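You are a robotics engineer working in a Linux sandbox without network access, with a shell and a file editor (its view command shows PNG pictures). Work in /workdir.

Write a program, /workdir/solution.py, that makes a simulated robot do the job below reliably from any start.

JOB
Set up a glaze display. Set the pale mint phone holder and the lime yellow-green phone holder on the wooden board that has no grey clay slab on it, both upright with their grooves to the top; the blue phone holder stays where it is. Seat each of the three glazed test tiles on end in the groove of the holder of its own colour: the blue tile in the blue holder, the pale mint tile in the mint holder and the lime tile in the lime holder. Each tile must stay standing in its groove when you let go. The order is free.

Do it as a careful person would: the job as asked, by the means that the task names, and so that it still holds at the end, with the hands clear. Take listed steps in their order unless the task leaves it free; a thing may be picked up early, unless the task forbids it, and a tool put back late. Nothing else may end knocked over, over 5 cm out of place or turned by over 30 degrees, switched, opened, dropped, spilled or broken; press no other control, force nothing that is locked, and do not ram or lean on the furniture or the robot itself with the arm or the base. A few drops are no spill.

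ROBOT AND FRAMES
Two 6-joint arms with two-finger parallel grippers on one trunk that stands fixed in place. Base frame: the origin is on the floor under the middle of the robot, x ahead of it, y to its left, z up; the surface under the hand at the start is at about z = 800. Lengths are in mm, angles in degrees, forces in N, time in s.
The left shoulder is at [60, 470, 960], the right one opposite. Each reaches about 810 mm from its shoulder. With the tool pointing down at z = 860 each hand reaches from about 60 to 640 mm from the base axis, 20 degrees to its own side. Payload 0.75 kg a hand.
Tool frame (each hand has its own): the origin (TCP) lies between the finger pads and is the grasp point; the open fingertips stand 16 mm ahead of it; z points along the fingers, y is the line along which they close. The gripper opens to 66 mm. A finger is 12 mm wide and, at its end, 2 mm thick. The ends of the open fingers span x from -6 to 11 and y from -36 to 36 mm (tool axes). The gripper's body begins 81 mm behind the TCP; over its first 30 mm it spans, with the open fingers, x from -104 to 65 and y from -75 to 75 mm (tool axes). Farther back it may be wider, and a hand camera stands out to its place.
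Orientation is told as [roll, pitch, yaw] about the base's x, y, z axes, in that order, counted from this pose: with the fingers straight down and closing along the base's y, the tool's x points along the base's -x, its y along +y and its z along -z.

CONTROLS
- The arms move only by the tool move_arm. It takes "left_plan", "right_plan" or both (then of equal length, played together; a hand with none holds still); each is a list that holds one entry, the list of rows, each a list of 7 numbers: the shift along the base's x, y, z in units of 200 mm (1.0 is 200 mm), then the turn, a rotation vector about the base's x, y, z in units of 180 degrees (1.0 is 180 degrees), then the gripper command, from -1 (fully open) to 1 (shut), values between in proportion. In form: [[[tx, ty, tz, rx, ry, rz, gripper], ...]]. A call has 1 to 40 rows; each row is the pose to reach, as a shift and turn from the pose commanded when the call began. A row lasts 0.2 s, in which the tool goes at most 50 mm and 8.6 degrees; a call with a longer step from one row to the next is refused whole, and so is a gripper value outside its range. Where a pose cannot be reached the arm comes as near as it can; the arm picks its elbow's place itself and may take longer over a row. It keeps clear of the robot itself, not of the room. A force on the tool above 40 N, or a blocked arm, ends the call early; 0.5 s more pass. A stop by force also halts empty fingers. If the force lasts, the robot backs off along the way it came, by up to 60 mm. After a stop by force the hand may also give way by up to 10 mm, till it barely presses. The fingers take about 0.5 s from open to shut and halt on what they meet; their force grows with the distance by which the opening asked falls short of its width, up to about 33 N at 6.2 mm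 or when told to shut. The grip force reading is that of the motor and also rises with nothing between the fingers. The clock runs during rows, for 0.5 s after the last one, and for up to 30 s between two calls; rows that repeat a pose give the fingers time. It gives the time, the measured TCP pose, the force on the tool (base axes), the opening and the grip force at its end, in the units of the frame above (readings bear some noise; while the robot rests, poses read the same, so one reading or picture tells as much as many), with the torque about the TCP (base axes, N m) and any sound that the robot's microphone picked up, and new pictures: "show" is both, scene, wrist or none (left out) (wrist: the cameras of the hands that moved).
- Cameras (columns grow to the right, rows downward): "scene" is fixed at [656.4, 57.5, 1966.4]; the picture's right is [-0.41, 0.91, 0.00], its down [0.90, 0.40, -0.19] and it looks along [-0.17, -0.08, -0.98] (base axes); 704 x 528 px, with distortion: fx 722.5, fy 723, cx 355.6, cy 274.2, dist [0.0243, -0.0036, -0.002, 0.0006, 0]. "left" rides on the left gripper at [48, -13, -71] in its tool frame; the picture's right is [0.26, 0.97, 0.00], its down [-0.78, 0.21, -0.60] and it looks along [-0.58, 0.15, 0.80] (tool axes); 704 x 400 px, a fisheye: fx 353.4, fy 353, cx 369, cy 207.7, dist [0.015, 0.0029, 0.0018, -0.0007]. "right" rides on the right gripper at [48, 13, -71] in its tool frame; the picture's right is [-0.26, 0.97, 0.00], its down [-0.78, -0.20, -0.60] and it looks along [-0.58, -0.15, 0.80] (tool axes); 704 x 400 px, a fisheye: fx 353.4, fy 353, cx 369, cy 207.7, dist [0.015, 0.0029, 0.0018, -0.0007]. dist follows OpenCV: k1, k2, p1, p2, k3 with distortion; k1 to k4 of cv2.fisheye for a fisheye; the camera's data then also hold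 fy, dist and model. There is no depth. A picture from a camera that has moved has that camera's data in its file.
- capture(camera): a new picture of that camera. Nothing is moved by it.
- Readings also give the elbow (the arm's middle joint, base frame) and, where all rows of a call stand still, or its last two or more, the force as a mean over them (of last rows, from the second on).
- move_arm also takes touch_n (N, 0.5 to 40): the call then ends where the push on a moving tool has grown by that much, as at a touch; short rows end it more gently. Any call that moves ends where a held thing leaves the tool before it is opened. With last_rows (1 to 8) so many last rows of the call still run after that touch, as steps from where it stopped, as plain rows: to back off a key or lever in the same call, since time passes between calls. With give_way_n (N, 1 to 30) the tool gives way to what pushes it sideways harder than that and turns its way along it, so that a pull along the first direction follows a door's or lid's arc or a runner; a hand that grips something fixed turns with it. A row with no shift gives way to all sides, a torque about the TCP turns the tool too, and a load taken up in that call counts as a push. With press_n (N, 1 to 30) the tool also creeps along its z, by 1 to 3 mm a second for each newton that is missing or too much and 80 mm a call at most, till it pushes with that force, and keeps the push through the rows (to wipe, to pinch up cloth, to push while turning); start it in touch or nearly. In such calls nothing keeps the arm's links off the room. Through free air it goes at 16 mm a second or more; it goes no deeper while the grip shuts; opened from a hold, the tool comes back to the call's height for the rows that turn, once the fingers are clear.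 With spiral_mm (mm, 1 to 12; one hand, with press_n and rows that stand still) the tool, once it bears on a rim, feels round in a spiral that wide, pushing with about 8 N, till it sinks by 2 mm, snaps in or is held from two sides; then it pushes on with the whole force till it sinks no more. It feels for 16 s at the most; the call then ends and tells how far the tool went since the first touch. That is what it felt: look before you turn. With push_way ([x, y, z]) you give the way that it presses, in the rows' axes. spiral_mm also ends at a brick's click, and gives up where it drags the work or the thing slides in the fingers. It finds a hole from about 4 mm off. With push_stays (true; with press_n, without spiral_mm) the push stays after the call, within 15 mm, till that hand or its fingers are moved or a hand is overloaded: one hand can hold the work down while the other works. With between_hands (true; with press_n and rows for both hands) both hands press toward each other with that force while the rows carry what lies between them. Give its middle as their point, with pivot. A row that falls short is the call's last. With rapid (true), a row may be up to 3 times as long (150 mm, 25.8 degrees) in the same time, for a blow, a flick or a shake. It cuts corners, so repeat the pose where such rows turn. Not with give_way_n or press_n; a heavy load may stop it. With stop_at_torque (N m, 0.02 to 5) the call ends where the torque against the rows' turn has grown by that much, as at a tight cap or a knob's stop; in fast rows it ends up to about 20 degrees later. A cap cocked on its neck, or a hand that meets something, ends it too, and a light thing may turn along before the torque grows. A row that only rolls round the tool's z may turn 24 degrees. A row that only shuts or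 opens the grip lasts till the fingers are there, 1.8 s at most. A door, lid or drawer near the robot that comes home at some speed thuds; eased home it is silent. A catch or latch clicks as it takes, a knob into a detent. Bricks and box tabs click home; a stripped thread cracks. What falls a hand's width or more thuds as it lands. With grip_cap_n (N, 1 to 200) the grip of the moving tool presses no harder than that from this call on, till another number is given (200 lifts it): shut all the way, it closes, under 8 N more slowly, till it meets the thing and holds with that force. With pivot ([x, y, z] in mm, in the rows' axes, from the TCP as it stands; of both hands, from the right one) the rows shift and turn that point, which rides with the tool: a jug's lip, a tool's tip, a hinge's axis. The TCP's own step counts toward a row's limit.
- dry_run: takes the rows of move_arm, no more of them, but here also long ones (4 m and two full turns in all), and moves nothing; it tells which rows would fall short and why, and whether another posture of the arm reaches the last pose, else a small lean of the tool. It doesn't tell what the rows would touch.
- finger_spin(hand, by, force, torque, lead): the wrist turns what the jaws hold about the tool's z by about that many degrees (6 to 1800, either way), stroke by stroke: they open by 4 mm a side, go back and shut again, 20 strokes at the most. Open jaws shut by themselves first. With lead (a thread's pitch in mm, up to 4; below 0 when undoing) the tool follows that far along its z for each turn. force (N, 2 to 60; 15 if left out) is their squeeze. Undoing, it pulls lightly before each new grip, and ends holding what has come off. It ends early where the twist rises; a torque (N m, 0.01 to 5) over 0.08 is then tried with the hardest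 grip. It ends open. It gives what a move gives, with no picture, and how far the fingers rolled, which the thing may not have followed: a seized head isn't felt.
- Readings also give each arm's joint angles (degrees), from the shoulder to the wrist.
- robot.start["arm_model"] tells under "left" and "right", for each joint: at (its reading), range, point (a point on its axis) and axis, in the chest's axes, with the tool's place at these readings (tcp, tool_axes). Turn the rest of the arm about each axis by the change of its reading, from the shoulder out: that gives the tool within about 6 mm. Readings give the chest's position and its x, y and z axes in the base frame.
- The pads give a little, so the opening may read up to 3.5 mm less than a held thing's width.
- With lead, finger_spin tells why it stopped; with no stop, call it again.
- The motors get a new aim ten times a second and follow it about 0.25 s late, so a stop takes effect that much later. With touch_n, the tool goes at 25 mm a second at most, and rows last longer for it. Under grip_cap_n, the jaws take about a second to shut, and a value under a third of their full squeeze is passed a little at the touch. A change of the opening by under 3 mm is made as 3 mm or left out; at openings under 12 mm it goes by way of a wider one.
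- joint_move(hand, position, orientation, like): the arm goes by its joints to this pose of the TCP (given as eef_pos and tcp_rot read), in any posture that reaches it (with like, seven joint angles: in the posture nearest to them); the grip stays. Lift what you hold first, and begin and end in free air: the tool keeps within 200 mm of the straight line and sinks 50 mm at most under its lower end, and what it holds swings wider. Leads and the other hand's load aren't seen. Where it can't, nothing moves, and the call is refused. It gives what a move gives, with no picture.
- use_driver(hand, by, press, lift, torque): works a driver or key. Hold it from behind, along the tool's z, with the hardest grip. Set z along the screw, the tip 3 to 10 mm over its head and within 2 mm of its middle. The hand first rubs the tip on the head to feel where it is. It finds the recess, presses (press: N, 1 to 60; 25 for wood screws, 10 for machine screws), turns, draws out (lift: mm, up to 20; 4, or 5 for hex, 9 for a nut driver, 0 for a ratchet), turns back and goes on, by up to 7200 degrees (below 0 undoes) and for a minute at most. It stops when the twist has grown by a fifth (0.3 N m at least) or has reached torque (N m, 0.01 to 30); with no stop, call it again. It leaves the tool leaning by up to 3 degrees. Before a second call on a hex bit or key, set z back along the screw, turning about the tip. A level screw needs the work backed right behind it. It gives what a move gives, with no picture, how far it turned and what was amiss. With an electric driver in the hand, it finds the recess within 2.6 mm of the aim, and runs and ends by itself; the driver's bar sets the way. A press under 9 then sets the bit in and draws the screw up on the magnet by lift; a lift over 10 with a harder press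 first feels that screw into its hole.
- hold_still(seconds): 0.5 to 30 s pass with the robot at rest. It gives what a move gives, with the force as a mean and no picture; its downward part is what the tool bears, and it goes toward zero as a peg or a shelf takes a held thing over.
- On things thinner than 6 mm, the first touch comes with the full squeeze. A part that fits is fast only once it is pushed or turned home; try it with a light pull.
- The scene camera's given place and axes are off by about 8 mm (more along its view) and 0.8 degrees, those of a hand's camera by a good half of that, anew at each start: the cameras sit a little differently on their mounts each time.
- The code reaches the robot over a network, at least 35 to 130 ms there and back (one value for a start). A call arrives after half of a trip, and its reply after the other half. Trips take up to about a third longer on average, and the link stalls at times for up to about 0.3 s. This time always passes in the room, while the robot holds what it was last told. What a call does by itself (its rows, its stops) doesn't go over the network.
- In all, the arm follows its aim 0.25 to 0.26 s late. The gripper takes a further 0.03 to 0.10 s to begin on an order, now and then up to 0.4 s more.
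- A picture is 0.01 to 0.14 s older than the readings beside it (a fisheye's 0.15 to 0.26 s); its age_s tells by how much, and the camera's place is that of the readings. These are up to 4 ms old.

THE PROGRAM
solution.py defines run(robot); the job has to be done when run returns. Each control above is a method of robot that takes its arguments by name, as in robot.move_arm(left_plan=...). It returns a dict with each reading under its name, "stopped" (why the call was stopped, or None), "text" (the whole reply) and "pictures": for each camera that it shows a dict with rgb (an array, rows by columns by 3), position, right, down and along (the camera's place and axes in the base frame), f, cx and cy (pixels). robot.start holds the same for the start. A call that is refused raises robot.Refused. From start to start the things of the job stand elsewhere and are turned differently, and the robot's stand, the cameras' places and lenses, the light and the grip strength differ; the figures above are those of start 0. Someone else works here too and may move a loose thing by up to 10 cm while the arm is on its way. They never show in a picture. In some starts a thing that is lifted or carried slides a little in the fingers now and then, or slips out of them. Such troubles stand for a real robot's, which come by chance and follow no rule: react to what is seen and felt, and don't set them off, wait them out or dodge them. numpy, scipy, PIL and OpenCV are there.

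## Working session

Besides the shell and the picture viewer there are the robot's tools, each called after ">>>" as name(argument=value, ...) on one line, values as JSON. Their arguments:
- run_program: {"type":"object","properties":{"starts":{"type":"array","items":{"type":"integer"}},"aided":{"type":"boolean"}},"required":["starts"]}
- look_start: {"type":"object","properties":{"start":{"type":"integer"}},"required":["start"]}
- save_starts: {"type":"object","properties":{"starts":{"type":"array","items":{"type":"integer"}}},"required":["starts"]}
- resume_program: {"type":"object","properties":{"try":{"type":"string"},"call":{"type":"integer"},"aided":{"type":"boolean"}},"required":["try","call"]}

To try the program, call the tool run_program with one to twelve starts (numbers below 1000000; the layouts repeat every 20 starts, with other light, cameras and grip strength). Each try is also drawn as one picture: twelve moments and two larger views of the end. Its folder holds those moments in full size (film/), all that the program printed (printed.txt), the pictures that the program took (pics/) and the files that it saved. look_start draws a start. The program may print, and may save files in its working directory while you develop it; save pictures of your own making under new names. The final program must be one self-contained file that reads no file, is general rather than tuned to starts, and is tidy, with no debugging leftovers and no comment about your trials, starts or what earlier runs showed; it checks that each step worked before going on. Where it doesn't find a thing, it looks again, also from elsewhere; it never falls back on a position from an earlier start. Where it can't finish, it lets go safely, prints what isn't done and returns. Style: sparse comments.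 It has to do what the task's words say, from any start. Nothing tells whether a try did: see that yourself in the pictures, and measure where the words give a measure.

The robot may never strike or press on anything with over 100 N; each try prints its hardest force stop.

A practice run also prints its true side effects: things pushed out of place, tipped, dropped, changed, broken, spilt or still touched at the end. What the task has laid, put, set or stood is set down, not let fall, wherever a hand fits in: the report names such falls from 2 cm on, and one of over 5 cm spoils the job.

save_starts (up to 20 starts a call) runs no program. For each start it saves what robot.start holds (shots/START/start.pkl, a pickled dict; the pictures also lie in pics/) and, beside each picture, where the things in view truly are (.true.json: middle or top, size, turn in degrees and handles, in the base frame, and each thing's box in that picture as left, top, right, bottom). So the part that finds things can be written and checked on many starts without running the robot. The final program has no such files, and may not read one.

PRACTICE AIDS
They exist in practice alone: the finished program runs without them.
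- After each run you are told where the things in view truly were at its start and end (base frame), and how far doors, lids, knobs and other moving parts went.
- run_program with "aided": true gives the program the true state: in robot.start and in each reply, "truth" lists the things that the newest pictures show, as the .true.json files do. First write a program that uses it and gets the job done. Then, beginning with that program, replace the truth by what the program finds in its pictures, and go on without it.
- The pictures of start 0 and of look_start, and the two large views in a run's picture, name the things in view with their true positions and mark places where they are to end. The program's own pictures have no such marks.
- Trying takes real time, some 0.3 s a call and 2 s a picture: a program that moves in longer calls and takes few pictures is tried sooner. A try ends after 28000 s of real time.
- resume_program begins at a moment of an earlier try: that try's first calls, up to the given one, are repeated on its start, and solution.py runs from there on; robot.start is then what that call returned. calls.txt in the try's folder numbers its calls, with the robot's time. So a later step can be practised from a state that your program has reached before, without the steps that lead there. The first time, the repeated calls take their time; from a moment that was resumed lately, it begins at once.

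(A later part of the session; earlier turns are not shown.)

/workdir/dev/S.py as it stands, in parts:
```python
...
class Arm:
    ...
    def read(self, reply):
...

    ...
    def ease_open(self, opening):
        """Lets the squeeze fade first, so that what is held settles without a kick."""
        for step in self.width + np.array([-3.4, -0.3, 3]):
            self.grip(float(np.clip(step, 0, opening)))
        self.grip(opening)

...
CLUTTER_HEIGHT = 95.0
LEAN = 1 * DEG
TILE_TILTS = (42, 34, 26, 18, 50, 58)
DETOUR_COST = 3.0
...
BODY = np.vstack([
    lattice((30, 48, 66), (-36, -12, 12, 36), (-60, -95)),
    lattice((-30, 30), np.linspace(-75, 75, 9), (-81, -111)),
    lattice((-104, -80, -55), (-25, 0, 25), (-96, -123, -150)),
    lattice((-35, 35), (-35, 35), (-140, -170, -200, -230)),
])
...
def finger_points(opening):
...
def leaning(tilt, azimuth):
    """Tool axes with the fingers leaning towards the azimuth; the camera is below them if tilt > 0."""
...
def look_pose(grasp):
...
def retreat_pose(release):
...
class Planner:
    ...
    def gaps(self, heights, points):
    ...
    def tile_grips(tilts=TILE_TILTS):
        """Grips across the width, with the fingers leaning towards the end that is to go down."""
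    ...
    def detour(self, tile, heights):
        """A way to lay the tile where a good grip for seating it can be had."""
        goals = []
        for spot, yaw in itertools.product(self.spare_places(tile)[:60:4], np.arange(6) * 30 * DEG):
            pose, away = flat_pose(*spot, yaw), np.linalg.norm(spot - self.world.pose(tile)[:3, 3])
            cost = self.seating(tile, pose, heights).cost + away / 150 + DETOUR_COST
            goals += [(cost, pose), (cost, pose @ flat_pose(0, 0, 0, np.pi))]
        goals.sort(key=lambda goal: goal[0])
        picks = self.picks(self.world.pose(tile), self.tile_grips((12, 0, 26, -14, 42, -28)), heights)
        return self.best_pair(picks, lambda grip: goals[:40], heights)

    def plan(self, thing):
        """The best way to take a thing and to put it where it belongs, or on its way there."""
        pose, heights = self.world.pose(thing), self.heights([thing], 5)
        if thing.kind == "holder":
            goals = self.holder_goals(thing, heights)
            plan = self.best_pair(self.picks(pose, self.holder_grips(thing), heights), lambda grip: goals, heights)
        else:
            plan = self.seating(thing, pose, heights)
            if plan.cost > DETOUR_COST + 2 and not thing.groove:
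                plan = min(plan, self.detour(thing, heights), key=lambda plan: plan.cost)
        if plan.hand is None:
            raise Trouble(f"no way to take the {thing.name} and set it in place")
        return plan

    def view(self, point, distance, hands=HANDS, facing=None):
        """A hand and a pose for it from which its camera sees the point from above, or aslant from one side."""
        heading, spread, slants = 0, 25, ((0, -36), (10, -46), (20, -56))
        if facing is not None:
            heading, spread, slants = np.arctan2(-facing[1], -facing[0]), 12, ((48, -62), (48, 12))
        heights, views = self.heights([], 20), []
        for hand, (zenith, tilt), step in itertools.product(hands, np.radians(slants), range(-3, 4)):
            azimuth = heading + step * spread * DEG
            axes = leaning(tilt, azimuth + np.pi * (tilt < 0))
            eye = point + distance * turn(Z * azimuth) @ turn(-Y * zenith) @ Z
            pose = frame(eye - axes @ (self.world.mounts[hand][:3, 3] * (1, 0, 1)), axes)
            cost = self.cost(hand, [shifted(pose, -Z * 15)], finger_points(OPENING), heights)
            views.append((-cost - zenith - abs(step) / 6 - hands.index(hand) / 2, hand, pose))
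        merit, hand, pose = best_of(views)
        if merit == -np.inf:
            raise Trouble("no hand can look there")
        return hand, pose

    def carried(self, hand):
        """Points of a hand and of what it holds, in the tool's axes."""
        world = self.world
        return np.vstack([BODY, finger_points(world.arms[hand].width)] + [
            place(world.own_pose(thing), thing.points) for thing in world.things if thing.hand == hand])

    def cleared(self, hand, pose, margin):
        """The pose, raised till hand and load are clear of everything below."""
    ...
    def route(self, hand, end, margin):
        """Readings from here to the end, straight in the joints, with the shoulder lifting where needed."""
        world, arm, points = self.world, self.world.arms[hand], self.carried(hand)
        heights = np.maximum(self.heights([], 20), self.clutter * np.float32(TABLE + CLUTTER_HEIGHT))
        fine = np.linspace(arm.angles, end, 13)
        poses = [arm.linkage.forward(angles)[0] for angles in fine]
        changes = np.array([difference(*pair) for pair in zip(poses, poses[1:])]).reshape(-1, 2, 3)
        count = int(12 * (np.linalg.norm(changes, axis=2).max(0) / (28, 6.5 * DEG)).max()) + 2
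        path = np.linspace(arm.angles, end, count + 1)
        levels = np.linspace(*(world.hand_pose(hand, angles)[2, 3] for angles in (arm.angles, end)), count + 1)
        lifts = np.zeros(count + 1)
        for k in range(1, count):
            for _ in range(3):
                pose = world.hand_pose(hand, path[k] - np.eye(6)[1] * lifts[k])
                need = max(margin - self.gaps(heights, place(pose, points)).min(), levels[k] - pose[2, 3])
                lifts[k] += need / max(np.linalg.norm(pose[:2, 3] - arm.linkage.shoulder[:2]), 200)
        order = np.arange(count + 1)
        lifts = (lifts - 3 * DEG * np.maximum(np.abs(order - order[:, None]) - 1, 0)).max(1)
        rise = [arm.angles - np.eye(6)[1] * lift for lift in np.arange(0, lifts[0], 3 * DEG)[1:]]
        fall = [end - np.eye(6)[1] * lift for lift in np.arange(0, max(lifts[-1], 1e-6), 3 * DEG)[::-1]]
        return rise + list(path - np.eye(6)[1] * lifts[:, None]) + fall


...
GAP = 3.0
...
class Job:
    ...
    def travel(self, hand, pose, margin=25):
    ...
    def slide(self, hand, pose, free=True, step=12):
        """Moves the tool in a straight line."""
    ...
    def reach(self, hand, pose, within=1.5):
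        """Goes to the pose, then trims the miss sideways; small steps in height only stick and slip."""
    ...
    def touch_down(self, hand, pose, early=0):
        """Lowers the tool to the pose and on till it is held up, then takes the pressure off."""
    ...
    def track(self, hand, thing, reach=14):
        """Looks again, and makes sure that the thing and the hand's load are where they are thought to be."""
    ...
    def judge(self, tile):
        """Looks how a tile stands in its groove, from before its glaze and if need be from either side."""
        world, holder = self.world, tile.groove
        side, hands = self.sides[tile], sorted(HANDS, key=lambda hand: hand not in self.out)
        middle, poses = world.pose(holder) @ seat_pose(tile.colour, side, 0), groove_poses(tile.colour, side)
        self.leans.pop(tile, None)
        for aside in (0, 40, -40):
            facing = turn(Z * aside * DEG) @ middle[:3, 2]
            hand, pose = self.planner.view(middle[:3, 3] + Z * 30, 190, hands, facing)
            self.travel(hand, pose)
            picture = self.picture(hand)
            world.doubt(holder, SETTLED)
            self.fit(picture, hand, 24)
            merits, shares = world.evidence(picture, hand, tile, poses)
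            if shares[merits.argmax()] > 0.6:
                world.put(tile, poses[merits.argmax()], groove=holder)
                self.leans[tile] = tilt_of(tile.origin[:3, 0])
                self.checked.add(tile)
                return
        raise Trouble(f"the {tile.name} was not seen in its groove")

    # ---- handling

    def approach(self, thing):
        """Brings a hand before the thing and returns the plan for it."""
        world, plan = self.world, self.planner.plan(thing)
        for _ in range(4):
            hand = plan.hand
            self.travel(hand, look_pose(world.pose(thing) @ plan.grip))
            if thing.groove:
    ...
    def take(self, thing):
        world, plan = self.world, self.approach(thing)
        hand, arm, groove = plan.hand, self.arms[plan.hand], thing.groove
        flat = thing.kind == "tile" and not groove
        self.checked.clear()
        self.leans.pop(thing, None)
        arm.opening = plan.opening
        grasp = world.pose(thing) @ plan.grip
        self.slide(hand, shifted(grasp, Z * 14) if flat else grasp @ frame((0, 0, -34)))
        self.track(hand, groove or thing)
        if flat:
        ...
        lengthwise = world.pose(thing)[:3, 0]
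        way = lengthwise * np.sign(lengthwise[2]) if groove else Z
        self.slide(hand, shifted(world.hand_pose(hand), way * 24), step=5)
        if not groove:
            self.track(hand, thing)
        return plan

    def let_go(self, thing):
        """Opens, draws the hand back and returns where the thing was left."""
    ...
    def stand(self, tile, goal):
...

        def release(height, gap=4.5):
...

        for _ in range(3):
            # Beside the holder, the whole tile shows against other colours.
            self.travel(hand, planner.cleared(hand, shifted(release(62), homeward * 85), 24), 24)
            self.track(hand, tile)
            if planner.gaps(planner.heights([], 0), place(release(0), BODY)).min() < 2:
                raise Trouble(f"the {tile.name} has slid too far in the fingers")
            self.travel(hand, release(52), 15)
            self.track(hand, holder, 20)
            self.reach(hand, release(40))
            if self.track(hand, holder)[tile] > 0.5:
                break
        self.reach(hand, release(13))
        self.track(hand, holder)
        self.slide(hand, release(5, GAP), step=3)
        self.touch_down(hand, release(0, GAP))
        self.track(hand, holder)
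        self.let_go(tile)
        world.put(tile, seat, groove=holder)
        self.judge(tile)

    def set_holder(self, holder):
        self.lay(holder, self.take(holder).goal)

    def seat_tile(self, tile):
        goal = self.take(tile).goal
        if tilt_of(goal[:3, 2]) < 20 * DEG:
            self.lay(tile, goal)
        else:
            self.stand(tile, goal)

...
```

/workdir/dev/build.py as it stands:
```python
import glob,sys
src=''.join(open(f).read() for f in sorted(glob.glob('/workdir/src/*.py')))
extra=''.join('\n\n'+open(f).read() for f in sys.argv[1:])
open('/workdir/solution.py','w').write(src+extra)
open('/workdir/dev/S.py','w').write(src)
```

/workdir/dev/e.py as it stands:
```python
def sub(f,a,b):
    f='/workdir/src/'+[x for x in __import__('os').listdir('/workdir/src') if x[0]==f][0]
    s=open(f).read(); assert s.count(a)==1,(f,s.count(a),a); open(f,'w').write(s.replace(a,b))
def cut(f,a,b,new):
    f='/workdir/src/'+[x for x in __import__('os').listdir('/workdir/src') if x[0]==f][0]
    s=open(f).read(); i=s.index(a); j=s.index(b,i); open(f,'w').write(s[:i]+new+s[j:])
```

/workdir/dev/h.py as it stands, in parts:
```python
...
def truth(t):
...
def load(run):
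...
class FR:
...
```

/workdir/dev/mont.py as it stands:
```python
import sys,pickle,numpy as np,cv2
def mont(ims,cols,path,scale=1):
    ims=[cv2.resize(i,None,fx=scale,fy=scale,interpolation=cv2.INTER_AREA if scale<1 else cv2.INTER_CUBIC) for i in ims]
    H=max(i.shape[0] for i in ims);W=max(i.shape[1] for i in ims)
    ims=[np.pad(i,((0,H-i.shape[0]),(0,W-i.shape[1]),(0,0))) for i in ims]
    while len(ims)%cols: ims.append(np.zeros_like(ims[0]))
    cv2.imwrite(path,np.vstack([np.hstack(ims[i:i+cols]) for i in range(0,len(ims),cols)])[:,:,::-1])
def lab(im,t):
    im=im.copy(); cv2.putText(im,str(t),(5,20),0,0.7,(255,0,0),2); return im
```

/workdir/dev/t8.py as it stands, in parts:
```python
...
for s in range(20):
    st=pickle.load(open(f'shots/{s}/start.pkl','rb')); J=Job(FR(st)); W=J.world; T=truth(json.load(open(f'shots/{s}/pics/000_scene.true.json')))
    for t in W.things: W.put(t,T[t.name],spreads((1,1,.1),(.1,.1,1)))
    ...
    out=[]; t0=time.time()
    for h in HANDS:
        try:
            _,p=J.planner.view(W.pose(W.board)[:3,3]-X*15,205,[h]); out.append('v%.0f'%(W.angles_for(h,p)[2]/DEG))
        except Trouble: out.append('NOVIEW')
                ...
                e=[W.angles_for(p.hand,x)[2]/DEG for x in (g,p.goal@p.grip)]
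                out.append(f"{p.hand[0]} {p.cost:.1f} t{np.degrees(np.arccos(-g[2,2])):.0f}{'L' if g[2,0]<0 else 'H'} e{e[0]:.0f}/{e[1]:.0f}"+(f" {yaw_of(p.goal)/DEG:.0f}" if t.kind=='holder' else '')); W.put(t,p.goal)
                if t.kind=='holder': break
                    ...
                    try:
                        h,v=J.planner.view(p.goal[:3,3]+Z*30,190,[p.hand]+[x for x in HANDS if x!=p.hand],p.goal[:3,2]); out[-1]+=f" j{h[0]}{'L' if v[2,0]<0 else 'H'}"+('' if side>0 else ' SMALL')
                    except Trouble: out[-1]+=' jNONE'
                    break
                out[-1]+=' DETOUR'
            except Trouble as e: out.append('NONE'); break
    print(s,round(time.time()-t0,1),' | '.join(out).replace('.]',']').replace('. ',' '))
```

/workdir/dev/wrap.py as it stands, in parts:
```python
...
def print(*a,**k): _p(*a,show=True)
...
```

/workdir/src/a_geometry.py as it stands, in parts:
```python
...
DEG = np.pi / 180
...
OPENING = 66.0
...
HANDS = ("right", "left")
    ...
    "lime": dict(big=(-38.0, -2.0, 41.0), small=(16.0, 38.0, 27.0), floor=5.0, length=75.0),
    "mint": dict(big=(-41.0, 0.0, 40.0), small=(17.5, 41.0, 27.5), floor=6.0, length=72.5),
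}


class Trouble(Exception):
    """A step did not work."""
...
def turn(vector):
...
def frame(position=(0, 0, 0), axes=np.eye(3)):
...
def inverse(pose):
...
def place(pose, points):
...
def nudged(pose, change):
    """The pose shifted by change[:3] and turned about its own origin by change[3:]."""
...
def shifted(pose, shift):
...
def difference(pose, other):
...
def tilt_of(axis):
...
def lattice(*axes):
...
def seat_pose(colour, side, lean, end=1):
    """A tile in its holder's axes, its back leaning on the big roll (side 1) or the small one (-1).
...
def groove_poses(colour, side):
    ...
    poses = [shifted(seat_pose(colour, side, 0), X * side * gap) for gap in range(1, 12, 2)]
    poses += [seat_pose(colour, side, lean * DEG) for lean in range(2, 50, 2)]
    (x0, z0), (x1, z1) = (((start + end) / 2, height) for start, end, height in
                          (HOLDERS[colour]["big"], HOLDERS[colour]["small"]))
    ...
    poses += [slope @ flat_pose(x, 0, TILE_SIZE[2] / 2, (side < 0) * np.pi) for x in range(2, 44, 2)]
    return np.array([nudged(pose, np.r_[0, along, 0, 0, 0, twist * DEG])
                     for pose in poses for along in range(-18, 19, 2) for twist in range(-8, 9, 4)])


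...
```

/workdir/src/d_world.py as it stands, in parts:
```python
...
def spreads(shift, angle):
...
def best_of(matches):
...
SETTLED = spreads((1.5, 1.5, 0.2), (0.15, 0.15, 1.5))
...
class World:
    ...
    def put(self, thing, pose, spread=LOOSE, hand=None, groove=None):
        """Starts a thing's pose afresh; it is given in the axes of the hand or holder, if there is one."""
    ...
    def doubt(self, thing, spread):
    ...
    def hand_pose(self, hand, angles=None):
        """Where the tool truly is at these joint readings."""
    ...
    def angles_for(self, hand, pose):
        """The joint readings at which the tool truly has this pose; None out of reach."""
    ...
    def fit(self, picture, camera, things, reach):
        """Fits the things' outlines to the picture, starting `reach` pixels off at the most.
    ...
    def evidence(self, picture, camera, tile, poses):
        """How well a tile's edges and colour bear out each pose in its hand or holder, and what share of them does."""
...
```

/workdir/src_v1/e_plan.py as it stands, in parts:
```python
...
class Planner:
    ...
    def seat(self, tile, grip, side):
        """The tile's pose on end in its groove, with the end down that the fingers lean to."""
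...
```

View /workdir/view/a.png

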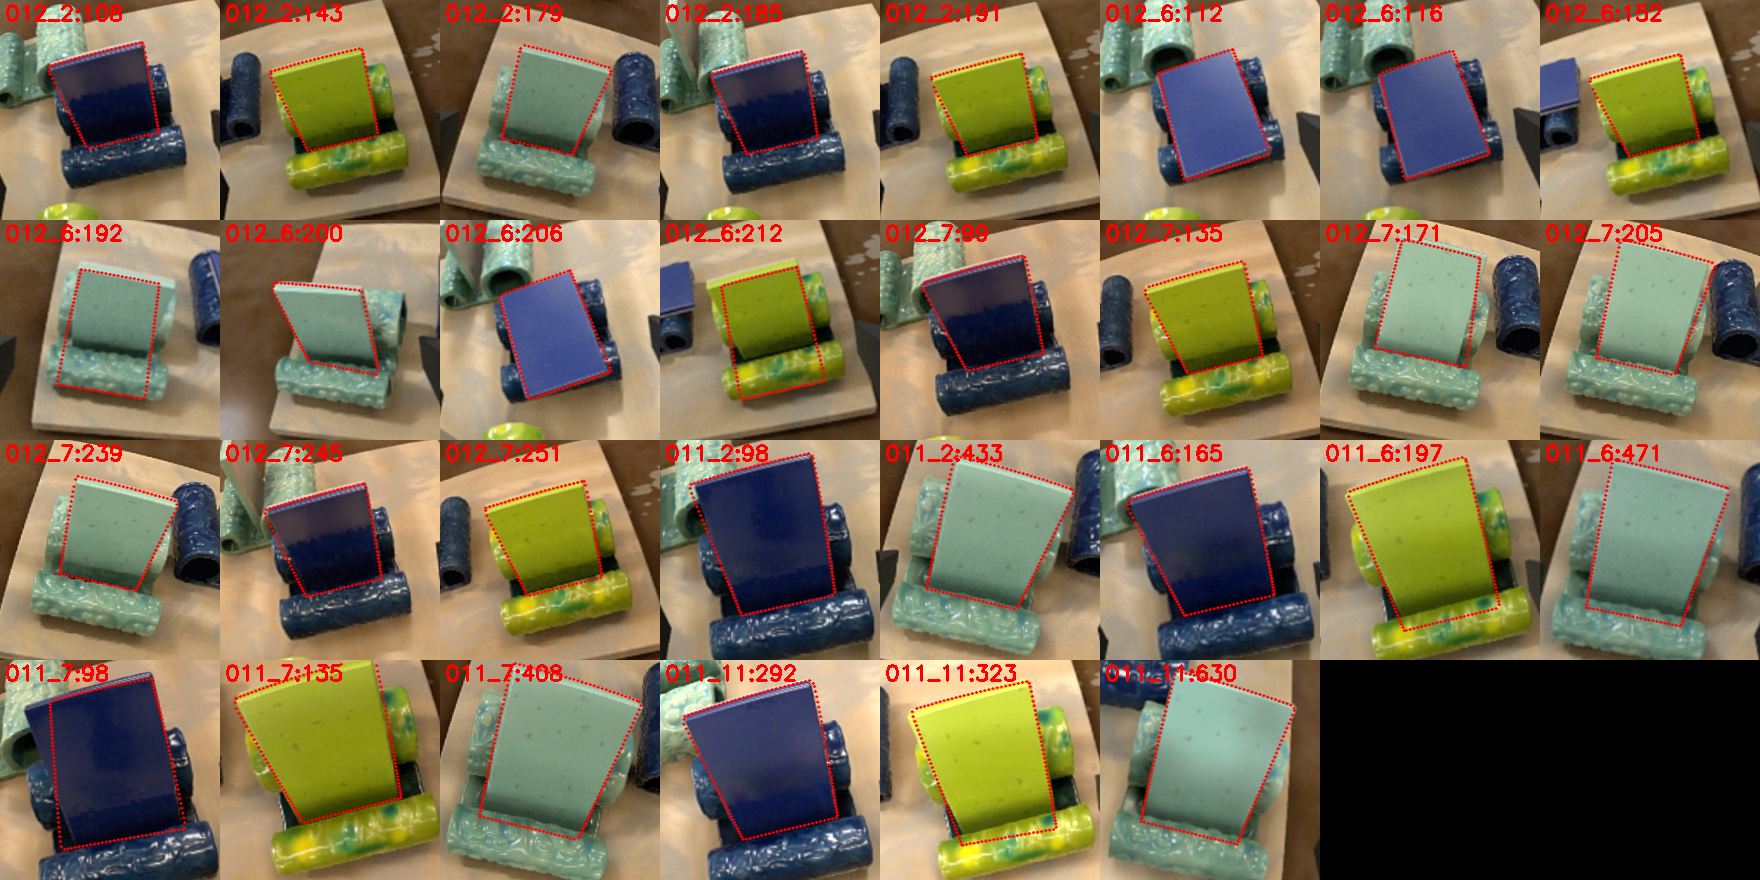

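```bash
cd /workdir; grep -A12 -E "release" runs/012_start7/log.txt | grep -E "grip|release" | head -20; sed -n '/\[150\]/,/\[171\] judge/p' runs/012_start7/log.txt | cut -c1-230
```

```text
  [92] release blue tile est lean 0.4 at [ 0.8  0.2 41.6] true lean 1 at [0. 1.] 817.0
  [93] grip 45.6 49.1 16.6
  [94] grip 48.7 49.7 3.2
  [95] grip 52.0 51.7 0.1
  [96] grip 66.0 65.7 0.0
  [128] release lime tile est lean 0.1 at [ 1.  -0.5 42.2] true lean 0 at [ 2. -1.] 817.0
  [129] grip 45.6 49.1 15.8
  [130] grip 48.7 49.0 25.7
  [131] grip 52.0 52.0 0.0
  [132] grip 66.0 66.1 0.1
  [164] release mint tile est lean 0.2 at [ 2.9 -0.3 41.4] true lean 1 at [3.  0.1] 819.0
  [165] grip 45.6 49.1 16.3
  [166] grip 48.7 49.0 25.4
  [167] grip 52.0 52.0 0.1
  [168] grip 66.0 66.1 0.1
  [198] release mint tile est lean 0.5 at [ 3.1  1.2 42.1] true lean 1 at [3.  1.1] 818.0
  [199] grip 45.6 49.1 15.7
  [200] grip 48.7 49.0 25.7
  [201] grip 52.0 52.0 0.0
  [202] grip 66.0 66.1 0.0
  [150] fit left mh:0.58 mt:1.00 wob [-3.3 -0.6  0.3 -0.1  0.1 -0.2]
       mint tile H [334.6 150.2 827.6] yaw 76.9 tilt 0.5 z0 823.8 | err [-7.4 -2.8 -0.4] yaw 77.0 tilt 0 z0 825.0 own [ 0.1 -0.  -0.1  0.4  0.1  0.1]
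  [152] l t=299.1 n=22  miss [-0.4  2.  -0.7] [0.4 0.1 0.3] q [ 61.  14. 114. -76.  45. -63.] F [-1.3, 0.3, -1.7] w 49.0
  [153] fit left wb:1.00 bh:0.90 lh:1.00 mh:0.33 mt:1.00 wob [ 2.  -1.2 -2.2 -0.1 -0.4 -0. ]
       mint tile H [425.  149.  914.3] yaw 1.1 tilt 89.2 z0 876.7 | err [-2.  -3.  -4.7] yaw -14.0 tilt 89 z0 881.0 own [-0.  -0.1  0.3  0.3 -0.   0.1]
  [154] l t=302.2 n=7  miss [-0.8  0.7 -2.5] [ 0.2  0.3 -0.1] q [ 58.  27.  94. -70.  44. -74.] F [0.1, -4.7, -1.3] w 49.0
  [155] fit left wb:1.00 bh:0.96 lh:1.00 mh:0.96 mt:0.96 wob [ 2.1 -0.4  0.1 -0.  -0.1  0.1]
       mint holder  [493.   92.3 832. ] yaw 179.0 tilt 0.4 z0 811.7 | err [-2.  -3.7 -0. ] yaw 180.0 tilt 0 z0 812.0 
       mint tile H [485.7  94.1 906.9] yaw -2.8 tilt 88.3 z0 869.2 | err [-2.3 -2.9 -2.1] yaw -9.0 tilt 88 z0 871.0 own [-0.  -0.1  0.2  0.4  0.   0.2]
  [156] l t=304.1 n=1  miss [-0.1  0.2 -1.1] [ 0.2 -0.  -0.2] q [ 58.  28.  95. -73.  43. -70.] F [-2.7, 3.0, -3.0] w 49.0
  [157] fit left wb:0.99 bh:0.94 lh:1.00 mh:0.99 mt:0.94 wob [ 2.4 -0.4  0.1 -0.1 -0.   0.1]
       mint holder  [493.1  92.5 831.9] yaw 178.8 tilt 0.3 z0 811.6 | err [-1.9 -3.5 -0.1] yaw 180.0 tilt 0 z0 812.0 
       mint tile H [486.   92.6 894.6] yaw 5.3 tilt 88.8 z0 856.9 | err [-2.  -2.4 -1.4] yaw -9.0 tilt 89 z0 859.0 own [-0.  -0.1  0.2  0.4  0.   0.2]
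  [158] l t=306.5 n=3  miss [ 0.2 -0.   0.4] [ 0.3 -0.  -0.1] q [ 58.  31.  96. -77.  42. -66.] F [1.0, -3.6, -2.4] w 49.0
  [159] fit left wb:1.00 bh:0.95 lh:1.00 mh:1.00 mt:0.96 wob [ 2.2 -0.4 -0.4 -0.1 -0.   0.1]
       blue holder  [548.    3.5 830.5] yaw -89.0 tilt 0.5 z0 812.3 | err [-2.  -2.5  0.5] yaw -89.0 tilt 0 z0 812.0 
       mint holder  [493.2  93.1 831.8] yaw 179.0 tilt 0.3 z0 811.6 | err [-1.8 -2.9 -0.2] yaw 180.0 tilt 0 z0 812.0 
       mint tile H [485.8  92.5 868.2] yaw -4.2 tilt 88.7 z0 830.6 | err [-1.2 -2.5 -2.8] yaw -12.0 tilt 88 z0 833.0 own [-0.  -0.1  0.2  0.4  0.   0.2]
  [160] l t=309.0 n=3  miss [ 0.7  0.5 -0.2] [-0.2  0.3  0. ] q [ 57.  32.  96. -77.  41. -64.] F [0.8, -0.8, -2.3] w 49.0
  [161] l t=310.7 n=3 PRESS miss [1.4 0.9 1.6] [-0.2 -0.3  0.1] q [ 57.  33.  96. -80.  41. -62.] F [0.6, -0.2, 6.4] w 49.0
  [162] l t=312.3 n=2 PRESS miss [ 1.9 -0.2  5.7] [-0.2 -0.6  0.1] q [ 57.  33.  96. -80.  41. -62.] F [-7.9, 13.2, 8.8] w 49.0
  [164] fit left wb:0.98 bh:0.90 lh:1.00 mh:0.93 mt:1.00 wob [ 1.9  0.1 -0.8  0.  -0.   0.1]
       blue holder  [548.2   3.4 830.5] yaw -89.1 tilt 0.5 z0 812.3 | err [-1.8 -2.6  0.5] yaw -89.0 tilt 0 z0 812.0 
       mint holder  [494.9  92.3 831.6] yaw 178.4 tilt 0.2 z0 811.5 | err [-2.1 -2.7 -0.4] yaw 179.0 tilt 0 z0 812.0 
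       mint tile H [492.   92.7 853.1] yaw 43.0 tilt 89.6 z0 815.3 | err [-2.  -2.3 -2.9] yaw 23.0 tilt 89 z0 819.0 own [-0.  -0.1  0.2  0.4  0.   0.2]
  [164] release mint tile est lean 0.2 at [ 2.9 -0.3 41.4] true lean 1 at [3.  0.1] 819.0
  [165] grip 45.6 49.1 16.3
  [166] grip 48.7 49.0 25.4
  [167] grip 52.0 52.0 0.1
  [168] grip 66.0 66.1 0.1
  [169] l t=321.0 n=7  miss [0.2 0.  3. ] [-0.3 -0.3  0.1] q [ 62.  27. 101. -77.  45. -62.] F [2.3, -8.1, -0.4] w 66.1
  [170] l t=323.4 n=5  miss [-2.   0.9 -8.2] [ 1.1  0.6 -0.3] q [ 69.  22. 107. -81.  53. -56.] F [-1.3, -0.3, -7.8] w 66.1
  [171] fit left wb:1.00 bh:0.89 lh:0.96 mh:1.00 wob [ 1.4 -0.4 -0.9 -0.1 -0.2  0.1]
  [171] judge mint tile lean 33 at [-4.6 -2. ] true [31]
```

```bash
cd /workdir/dev; cat > m2.py <<'E'
from e import *
sub('c','np.array([-3.4, -0.3, 3])','np.array([-3.4, 3])')
sub('a','''    poses += [seat_pose(colour, side, lean * DEG) for lean in range(2, 50, 2)]
''','''    poses += [seat_pose(colour, side, lean * DEG) for lean in (3, 6, 9, *RESTING_LEANS[side])]
''')
sub('a','''    return np.array([nudged(pose, np.r_[0, along, 0, 0, 0, twist * DEG])
                     for pose in poses for along in range(-18, 19, 2) for twist in range(-8, 9, 4)])
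''','''    changes = lattice([0], range(-18, 19, 2), (-1.5, 0, 1.5), [0], [0], np.arange(-8, 9, 4) * DEG)
    return np.array([nudged(pose, change) for pose in poses for change in changes])
''')
sub('a','''floor=6.0, length=72.5),
}
''','''floor=6.0, length=72.5),
}
# Degrees at which a tile's foot is stopped when it slips while leaning on the big roll or the small one.
RESTING_LEANS = {1: (26, 28, 30, 32), -1: (38, 41, 44, 47)}
''')
cut('f','''        for aside in (0, 40, -40):''','''    # ---- handling''','''        for hand, pose in self.planner.side_views(middle, hands):
            self.travel(hand, pose)
            picture = self.picture(hand)
            world.doubt(holder, SETTLED)
            if self.fit(picture, hand, 24)[holder] < 0.4:
                continue
            share, pose = best_of(zip(world.evidence(picture, hand, tile, poses)[1], poses))
            if share > 0.68:
                world.put(tile, pose, groove=holder)
                self.leans[tile] = tilt_of(pose[:3, 0])
                self.checked.add(tile)
                return
        raise Trouble(f"the {tile.name} was not seen in its groove")

''')
sub('f','"""Looks how a tile stands in its groove, from before its glaze and if need be from either side."""','"""Looks how a tile stands in its groove, from more than one side if need be."""')
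cut('e','''    def view(self''','''    def carried(self''','''    def views(self, point, distance, hands, azimuths, slants):
        """Merit, hand and pose for each way to look at the point: along an azimuth, at a zenith angle and tilt."""
        heights = self.heights([], 20)
        for hand, (zenith, tilt), azimuth in itertools.product(hands, np.radians(slants), azimuths):
            axes = leaning(tilt, azimuth + np.pi * (tilt < 0))
            eye = point + distance * turn(Z * azimuth) @ turn(-Y * zenith) @ Z
            pose = frame(eye - axes @ (self.world.mounts[hand][:3, 3] * (1, 0, 1)), axes)
            cost = self.cost(hand, [shifted(pose, -Z * 15)], finger_points(OPENING), heights)
            if cost < np.inf:
                yield -cost - zenith - abs(azimuth - azimuths[0]) / 2.5 - hands.index(hand) / 2, hand, pose

    def view(self, point, distance, hands=HANDS):
        """A hand and a pose for it from which its camera sees the point from above."""
        azimuths = np.radians([0, -25, 25, -50, 50, -75, 75])
        views = list(self.views(point, distance, hands, azimuths, ((0, -36), (10, -46), (20, -56))))
        if not views:
            raise Trouble("no hand can look there")
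        return best_of(views)[1:]

    def side_views(self, seat, hands):
        """Hands and poses that see a standing tile's glaze, best from the side, where its lean shows."""
        heading, views = np.arctan2(-seat[1, 2], -seat[0, 2]), []
        for extra, asides in ((0, (40, 28, 52)), (0, (-40, -28, -52)), (-2, (0, 12, -12))):
            found = list(self.views(seat[:3, 3] + Z * 30, 190, hands, heading + np.radians(asides),
                                    ((48, -62), (48, 12))))
            views += [max((merit + extra, hand, id(pose), pose) for merit, hand, pose in found)] if found else []
        return [(hand, pose) for _, hand, _, pose in sorted(views, reverse=True)]

''')
sub('e','''            found = list(self.views(seat[:3, 3] + Z * 30, 190, hands, heading + np.radians(asides),
                                    ((48, -62), (48, 12))))
            views += [max((merit + extra, hand, id(pose), pose) for merit, hand, pose in found)] if found else []
        return [(hand, pose) for _, hand, _, pose in sorted(views, reverse=True)]
''','''            found = self.views(seat[:3, 3] + Z * 30, 190, hands, heading + np.radians(asides), ((48, -62), (48, 12)))
            merit, hand, pose = best_of([(-np.inf, None, None), *found])
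            views.append((extra - merit, hand, pose))
        return [(hand, pose) for _, hand, pose in sorted(views, key=lambda view: view[0]) if hand]
''')
sub('e','(-2, (0, 12, -12))','(2, (0, 12, -12))')
sub('e','LEAN = 1 * DEG','LEAN = 0.5 * DEG')
cut('f','''        for _ in range(3):
            # Beside''','''    def set_holder''','''        # Beside the holder, the whole tile shows against other colours.
        self.travel(hand, planner.cleared(hand, shifted(release(62), homeward * 85), 24), 24)
        self.track(hand, tile)
        if planner.gaps(planner.heights([], 0), place(release(0), BODY)).min() < 2:
            raise Trouble(f"the {tile.name} has slid too far in the fingers")
        self.travel(hand, release(50), 13)
        for _ in range(3):
            self.track(hand, holder, 20)
            for height in (38, 13):
                self.reach(hand, release(height))
                self.track(hand, holder)
            self.slide(hand, release(5, GAP), step=3)
            self.touch_down(hand, release(0, GAP))
            self.track(hand, holder)
            miss = difference(inverse(world.pose(holder)) @ world.pose(tile), seat)
            if miss[2] < 4 and np.linalg.norm(miss[3:5]) < 4.5 * DEG:
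                break
            self.slide(hand, shifted(world.hand_pose(hand), Z * 40), step=6)
        else:
            raise Trouble(f"the {tile.name} does not go into its groove")
        self.let_go(tile)
        world.put(tile, seat, groove=holder)
        self.sides[tile] = np.sign(seat[0, 2])
        self.judge(tile)
        # It is looked at once more at the end, when it has had time to slip.
        self.checked.discard(tile)

''')
sub('f','''        way = lengthwise * np.sign(lengthwise[2]) if groove else Z
''','''        way = lengthwise * np.sign(lengthwise[2]) if groove and tilt_of(lengthwise) < 60 * DEG else Z
''')
sub('f','''        if not groove:
            self.track(hand, thing)
        return plan''','''        self.track(hand, thing)
        return plan''')
E
python m2.py; cd ..; python dev/build.py; python - <<'E'
s=open('dev/t8.py').read()
i=s.index("                    try:\n                        h,v=J.planner.view"); j=s.index("                    break\n                out[-1]+=' DETOUR'")
s=s[:i]+"""                    V=J.planner.side_views(p.goal,[p.hand]+[x for x in HANDS if x!=p.hand])
                    az=lambda h,v:np.degrees(np.arctan(np.divide(*(inverse(p.goal)@v@W.mounts[h])[1:3,3])))
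                    out[-1]+=' j'+','.join(f"{h[0]}{'L' if v[2,0]<0 else 'H'}{az(h,v):.0f}" for h,v in V)+('' if side>0 else ' SMALL')
"""+s[j:]
s=s.replace("    for h in HANDS:\n        try:\n            _,p","    for h in []:\n        try:\n            _,p")
s=s.replace("""out.append(f"{p.hand[0]} {p.cost:.1f} t{np.degrees(np.arccos(-g[2,2])):.0f}{'L' if g[2,0]<0 else 'H'} e{e[0]:.0f}/{e[1]:.0f}"+""","""out.append(f"{p.hand[0]} {p.cost:.1f} t{np.degrees(np.arccos(-g[2,2])):.0f} e{min(e):.0f}"+""")
open('dev/t8.py','w').write(s)
E
python dev/t8.py
```

```text
0 2.6 l 4.6 t29 e60 -180 | r 2.5 t14 e81 -180 | r 1.0 t42 e74 re2.5 jrL-45,rH5 | r 4.1 t12 e103 DETOUR | r 0.6 t34 e107 re0.4 jrL34,rL-45,rL-5 | l 0.7 t34 e90 re0.8 jlL35,lL-33,lH5
1 0.7 l 4.3 t28 e72 90 | r 3.1 t14 e71 180 | r 1.6 t42 e64 reNONE jrL-45,rH5 | r 1.4 t34 e102 re0.5 jrL34,rL-33,rH5 | l 0.6 t34 e101 re0.5 jlL45,lL-23,lH-5
2 0.9 l 2.8 t28 e83 180 | r 4.2 t8 e68 180 | r 2.2 t34 e68 reNONE jrL45,rH-5 | r 1.2 t34 e102 re0.5 jrL34,rL-33,rH5 | l 1.1 t42 e99 re0.5 jlL35,lL-33,lH5
3 0.8 l 3.1 t8 e66 180 | r 3.7 t8 e62 180 | r 2.5 t42 e64 reNONE jrL45,rH-5 | r 1.0 t42 e99 re0.5 jrL35,rL-33,rH5 | l 1.9 t42 e99 re0.5 jlL35,lL-33,lH5
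4 2.9 l 4.2 t28 e65 90 | r 5.6 t28 e82 180 | l 4.8 t34 e49 reNONE jlH-23,lH-7 SMALL | r 4.7 t12 e128 DETOUR | r 0.8 t34 e95 re0.8 jrL34,rH-23,rH5 | l 1.4 t42 e85 re0.8 jlL45,lL-23,lH-5
5 3.2 l 5.7 t14 e75 180 | r 5.6 t28 e58 -90 | l 7.6 t12 e81 DETOUR | l 3.8 t42 e57 reNONE jlL45,lH-5 SMALL | r 0.8 t34 e81 re1.3 jrL45,rH-33,rH-5 | l 0.7 t34 e106 re0.6 jlL35,lH-23,lH5
6 0.8 l 3.6 t8 e65 180 | r 3.4 t14 e73 180 | r 1.4 t42 e64 reNONE jrL-45,rH5 | r 1.0 t34 e102 re0.5 jrL35,rL-33,rH5 | l 0.6 t34 e102 re0.5 jlL35,lL-33,lH5
7 0.7 l 3.1 t16 e60 180 | r 3.6 t29 e76 180 | r 3.5 t34 e49 reNONE jrH23,rH7 | r 0.7 t34 e94 re0.8 jrL35,rH-23,rH5 | l 0.7 t34 e95 re0.8 jlL35,lH-23,lH5
8 0.8 l 3.2 t28 e73 180 | r 3.3 t40 e97 180 | r 1.8 t42 e74 re2.6 jrL-45,rH5 | r 0.7 t34 e113 re0.4 jrL-35,rL45,rL5 | l 0.7 t34 e90 re0.8 jlL35,lL-33,lH5
9 3.3 l 4.5 t28 e70 90 | r 4.0 t14 e73 180 | l 5.2 t12 e95 DETOUR | r 1.5 t42 e63 reNONE jrL-45,rH5 | r 3.3 t26 e104 re0.5 jrL35,rL-33,rH5 | l 0.6 t34 e101 re0.5 jlL45,lL-23,lH-5
10 0.7 l 6.1 t20 e42 180 | r 2.9 t14 e81 180 | r 1.9 t34 e78 re2.5 jrL-45,rH5 | r 1.3 t34 e113 re0.4 jrL34,rL-45,rL-5 | l 1.2 t42 e86 re0.8 jlL-35,lL33,lH-5
11 3.1 l 5.0 t29 e77 90 | r 3.7 t16 e80 180 | r 5.4 t12 e107 DETOUR | r 1.4 t42 e64 reNONE jrL-45,rH5 | r 0.8 t34 e102 re0.5 jrL-34,rL33,rH-5 | l 1.6 t34 e101 re0.5 jlL-45,lL23,lH5
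12 3.1 l 5.6 t16 e58 -0 | r 3.4 t16 e77 180 | r 5.4 t12 e91 DETOUR | r 1.8 t42 e56 reNONE jrL45,rH-5 | r 0.7 t34 e105 re0.6 jrL35,rH-23,rH5 | l 4.6 t26 e82 re5.4 jlL-34,rH33,lH-5 SMALL
13 0.9 l 4.5 t14 e65 90 | r 3.1 t14 e73 -180 | r 1.9 t42 e63 reNONE jrL45,rH-5 | r 1.0 t34 e102 re0.5 jrL-34,rL33,rH-5 | l 0.6 t34 e101 re0.5 jlL45,lL-23,lH-5
14 2.8 l 4.3 t28 e70 90 | r 2.8 t0 e70 180 | r 1.1 t42 e75 re2.5 jrL-45,rH5 | r 4.2 t12 e108 DETOUR | r 0.6 t34 e110 re0.4 jrL35,rL-45,rL-5 | l 1.0 t34 e94 re0.8 jlL-45,lH33,lH5
15 1.0 l 2.6 t14 e73 180 | r 2.8 t14 e73 180 | r 2.7 t34 e68 reNONE jrL-45,rH5 | r 2.1 t42 e99 re0.5 jrL-34,rL33,rH-5 | l 0.9 t34 e97 re0.5 jlL35,lL-33,lH5
16 0.9 l 3.3 t8 e61 180 | r 3.3 t14 e73 180 | r 1.8 t42 e63 reNONE jrL-45,rH5 | r 0.7 t34 e102 re0.5 jrL-35,rL33,rH-5 | l 0.8 t34 e103 re0.5 jlL35,lL-33,lH5
17 3.5 l 3.4 t0 e68 180 | r 4.4 t14 e59 180 | l 6.6 t12 e92 DETOUR | r 3.2 t34 e56 reNONE jrH23,rH-5 | r 2.4 t34 e89 re0.8 jrL35,lH-33,rH5 | l 1.0 t34 e113 re0.4 jlL35,lL-45,lL-5
18 0.8 l 5.0 t28 e56 90 | r 3.2 t14 e73 180 | r 2.2 t42 e64 reNONE jrL-45,rH5 | r 0.6 t34 e102 re0.5 jrL35,rL-33,rH5 | l 0.6 t34 e101 re0.5 jlL-45,lL23,lH5
19 0.7 l 3.4 t28 e69 -180 | r 4.0 t28 e74 -90 | r 2.9 t34 e48 reNONE jrH-23,rH-7 | r 2.0 t42 e85 re0.9 jrL45,rL-23,rH-5 | l 0.8 t34 e95 re0.8 jlL-35,lH23,lH-5
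```

```bash
cd /workdir; cat > dev/k5.py <<'E'
from h import *
for s in (1,7,4):
    st=pickle.load(open(f'shots/{s}/start.pkl','rb')); J=Job(FR(st)); W=J.world; T=truth(json.load(open(f'shots/{s}/pics/000_scene.true.json'))); P=J.planner
    for t in W.things: W.put(t,T[t.name],spreads((1,1,.1),(.1,.1,1)))
    for c in ('mint','lime'): W.put(W.holders[c],P.plan(W.holders[c]).goal)
    t=W.tiles['blue']; H=W.holders['blue']; side=1 if s!=4 else -1; W.put(t,seat_pose('blue',side,(28 if side>0 else 42)*DEG),groove=H); hs=P.heights([t],5); print(s,W.pose(H)[:3,3])
    h='right' if side>0 else 'left'
    for e,g,o in list(P.tile_grips((58,50,42,34,26,18,10)))[:7]:
        out=[]
        G=W.pose(t)@g; R=W.pose(H)@seat_pose('blue',side,LEAN)@g
        for p in (G,look_pose(G),R,shifted(R,Z*45),retreat_pose(R)):
            a=W.angles_for(h,p)
            out.append('%s b%.0f f%.0f'%('--' if a is None else 'e%.0f w%.0f'%(a[2]/DEG,a[4]/DEG),P.gaps(hs,place(p,BODY)).min(),P.gaps(hs,place(p,finger_points(o))).min()))
        print('  %.0f'%np.degrees(np.arccos(-g[2,2])),' | '.join(out))
E
python dev/k5.py
```

```text
1 [500.   5. 812.]
  58 -- b91 f16 | -- b165 f92 | e48 w62 b66 f23 | e42 w69 b111 f68 | e52 w65 b122 f67
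  50 -- b96 f15 | -- b172 f92 | e57 w54 b48 f23 | e53 w60 b93 f68 | e63 w57 b107 f62
  42 -- b79 f14 | -- b155 f91 | e64 w50 b29 f16 | e61 w54 b74 f61 | e70 w53 b89 f56
  34 e35 w69 b58 f13 | e31 w78 b144 f92 | e69 w48 b9 f16 | e67 w51 b54 f61 | e76 w51 b70 f44
  26 e48 w58 b37 f12 | e51 w65 b137 f90 | e72 w50 b-10 f16 | e71 w51 b35 f61 | e80 w53 b44 f35
  18 e58 w51 b12 f8 | e63 w57 b112 f81 | e74 w54 b-56 f5 | e74 w54 b-11 f50 | e82 w58 b13 f21
  10 e64 w48 b-14 f3 | e72 w53 b96 f68 | e74 w59 b-79 f-10 | e75 w59 b-34 f35 | e82 w64 b-17 f-1
7 [550.   5. 812.]
  58 -- b91 f16 | -- b167 f92 | -- b66 f23 | -- b111 f68 | -- b122 f67
  50 -- b96 f15 | -- b173 f92 | e30 w67 b48 f23 | e17 w76 b93 f68 | e40 w67 b107 f62
  42 -- b79 f14 | -- b155 f91 | e42 w59 b29 f16 | e38 w64 b74 f61 | e51 w61 b89 f56
  34 -- b58 f13 | -- b144 f92 | e49 w55 b9 f16 | e47 w58 b54 f61 | e58 w57 b70 f44
  26 -- b37 f12 | -- b137 f90 | e53 w55 b-10 f16 | e52 w56 b35 f61 | e63 w58 b44 f35
  18 e31 w63 b12 f8 | e41 w66 b112 f81 | e56 w57 b-56 f5 | e56 w57 b-11 f50 | e66 w60 b13 f21
  10 e42 w56 b-14 f3 | e53 w60 b96 f68 | e56 w60 b-79 f-10 | e57 w60 b-34 f35 | e66 w64 b-17 f-1
4 [550.   5. 812.]
  58 -- b68 f16 | -- b139 f74 | -- b80 f24 | -- b125 f69 | -- b123 f60
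  50 -- b78 f16 | -- b152 f97 | e30 w67 b61 f22 | e17 w76 b106 f67 | e40 w67 b116 f55
  42 -- b84 f16 | -- b159 f92 | e42 w59 b42 f20 | e38 w64 b87 f65 | e51 w61 b98 f50
  34 -- b92 f15 | -- b169 f92 | e49 w55 b23 f18 | e47 w58 b68 f63 | e58 w57 b71 f44
  26 -- b77 f14 | -- b156 f90 | e53 w55 b-18 f17 | e52 w56 b27 f62 | e63 w58 b44 f35
  18 -- b56 f10 | -- b142 f77 | e55 w57 b-42 f6 | e56 w57 b3 f51 | e65 w60 b13 f22
  10 -- b32 f6 | e25 w75 b123 f69 | e56 w60 b-65 f-9 | e57 w60 b-20 f36 | e66 w64 b-17 f2
```

```bash
cd /workdir/dev; cat > m3.py <<'E'
from e import *
sub('e','if plan.cost > DETOUR_COST + 2 and not thing.groove:','if plan.cost > DETOUR_COST + 2:')
sub('e','(12, 0, 26, -14, 42, -28)','(12, 0, 19, 26, -14, 42, -28)')
E
python m3.py; cd ..; python dev/build.py dev/wrap.py; python dev/t8.py | cut -d'|' -f3-5 | cut -c1-100 | head -8
```

```text
 r 1.0 t42 e74 re2.5 jrL-45,rH5 | r 4.1 t12 e103 DETOUR | r 0.6 t34 e107 re0.4 jrL34,rL-45,rL-5 
 r 1.6 t42 e64 re7.4 jrL-45,rH5 | r 1.4 t34 e102 re0.5 jrL34,rL-33,rH5 | l 0.6 t34 e101 re0.5 jlL45,
 r 2.2 t34 e68 re7.6 jrL45,rH-5 | r 1.2 t34 e102 re0.5 jrL34,rL-33,rH5 | l 1.1 t42 e99 re0.5 jlL35,l
 r 2.5 t42 e64 re7.4 jrL45,rH-5 | r 1.0 t42 e99 re0.5 jrL35,rL-33,rH5 | l 1.9 t42 e99 re0.5 jlL35,lL
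 l 4.8 t34 e49 reNONE jlH-23,lH-7 SMALL | r 4.7 t12 e128 DETOUR | r 0.8 t34 e95 re0.8 jrL34,rH-23,rH
 l 7.6 t12 e81 DETOUR | l 3.8 t42 e57 re10.5 jlL45,lH-5 SMALL | r 0.8 t34 e81 re1.3 jrL45,rH-33,rH-5
 r 1.4 t42 e64 re7.4 jrL-45,rH5 | r 1.0 t34 e102 re0.5 jrL35,rL-33,rH5 | l 0.6 t34 e102 re0.5 jlL35,
 r 3.5 t34 e49 reNONE jrH23,rH7 | r 0.7 t34 e94 re0.8 jrL35,rH-23,rH5 | l 0.7 t34 e95 re0.8 jlL35,lH
```

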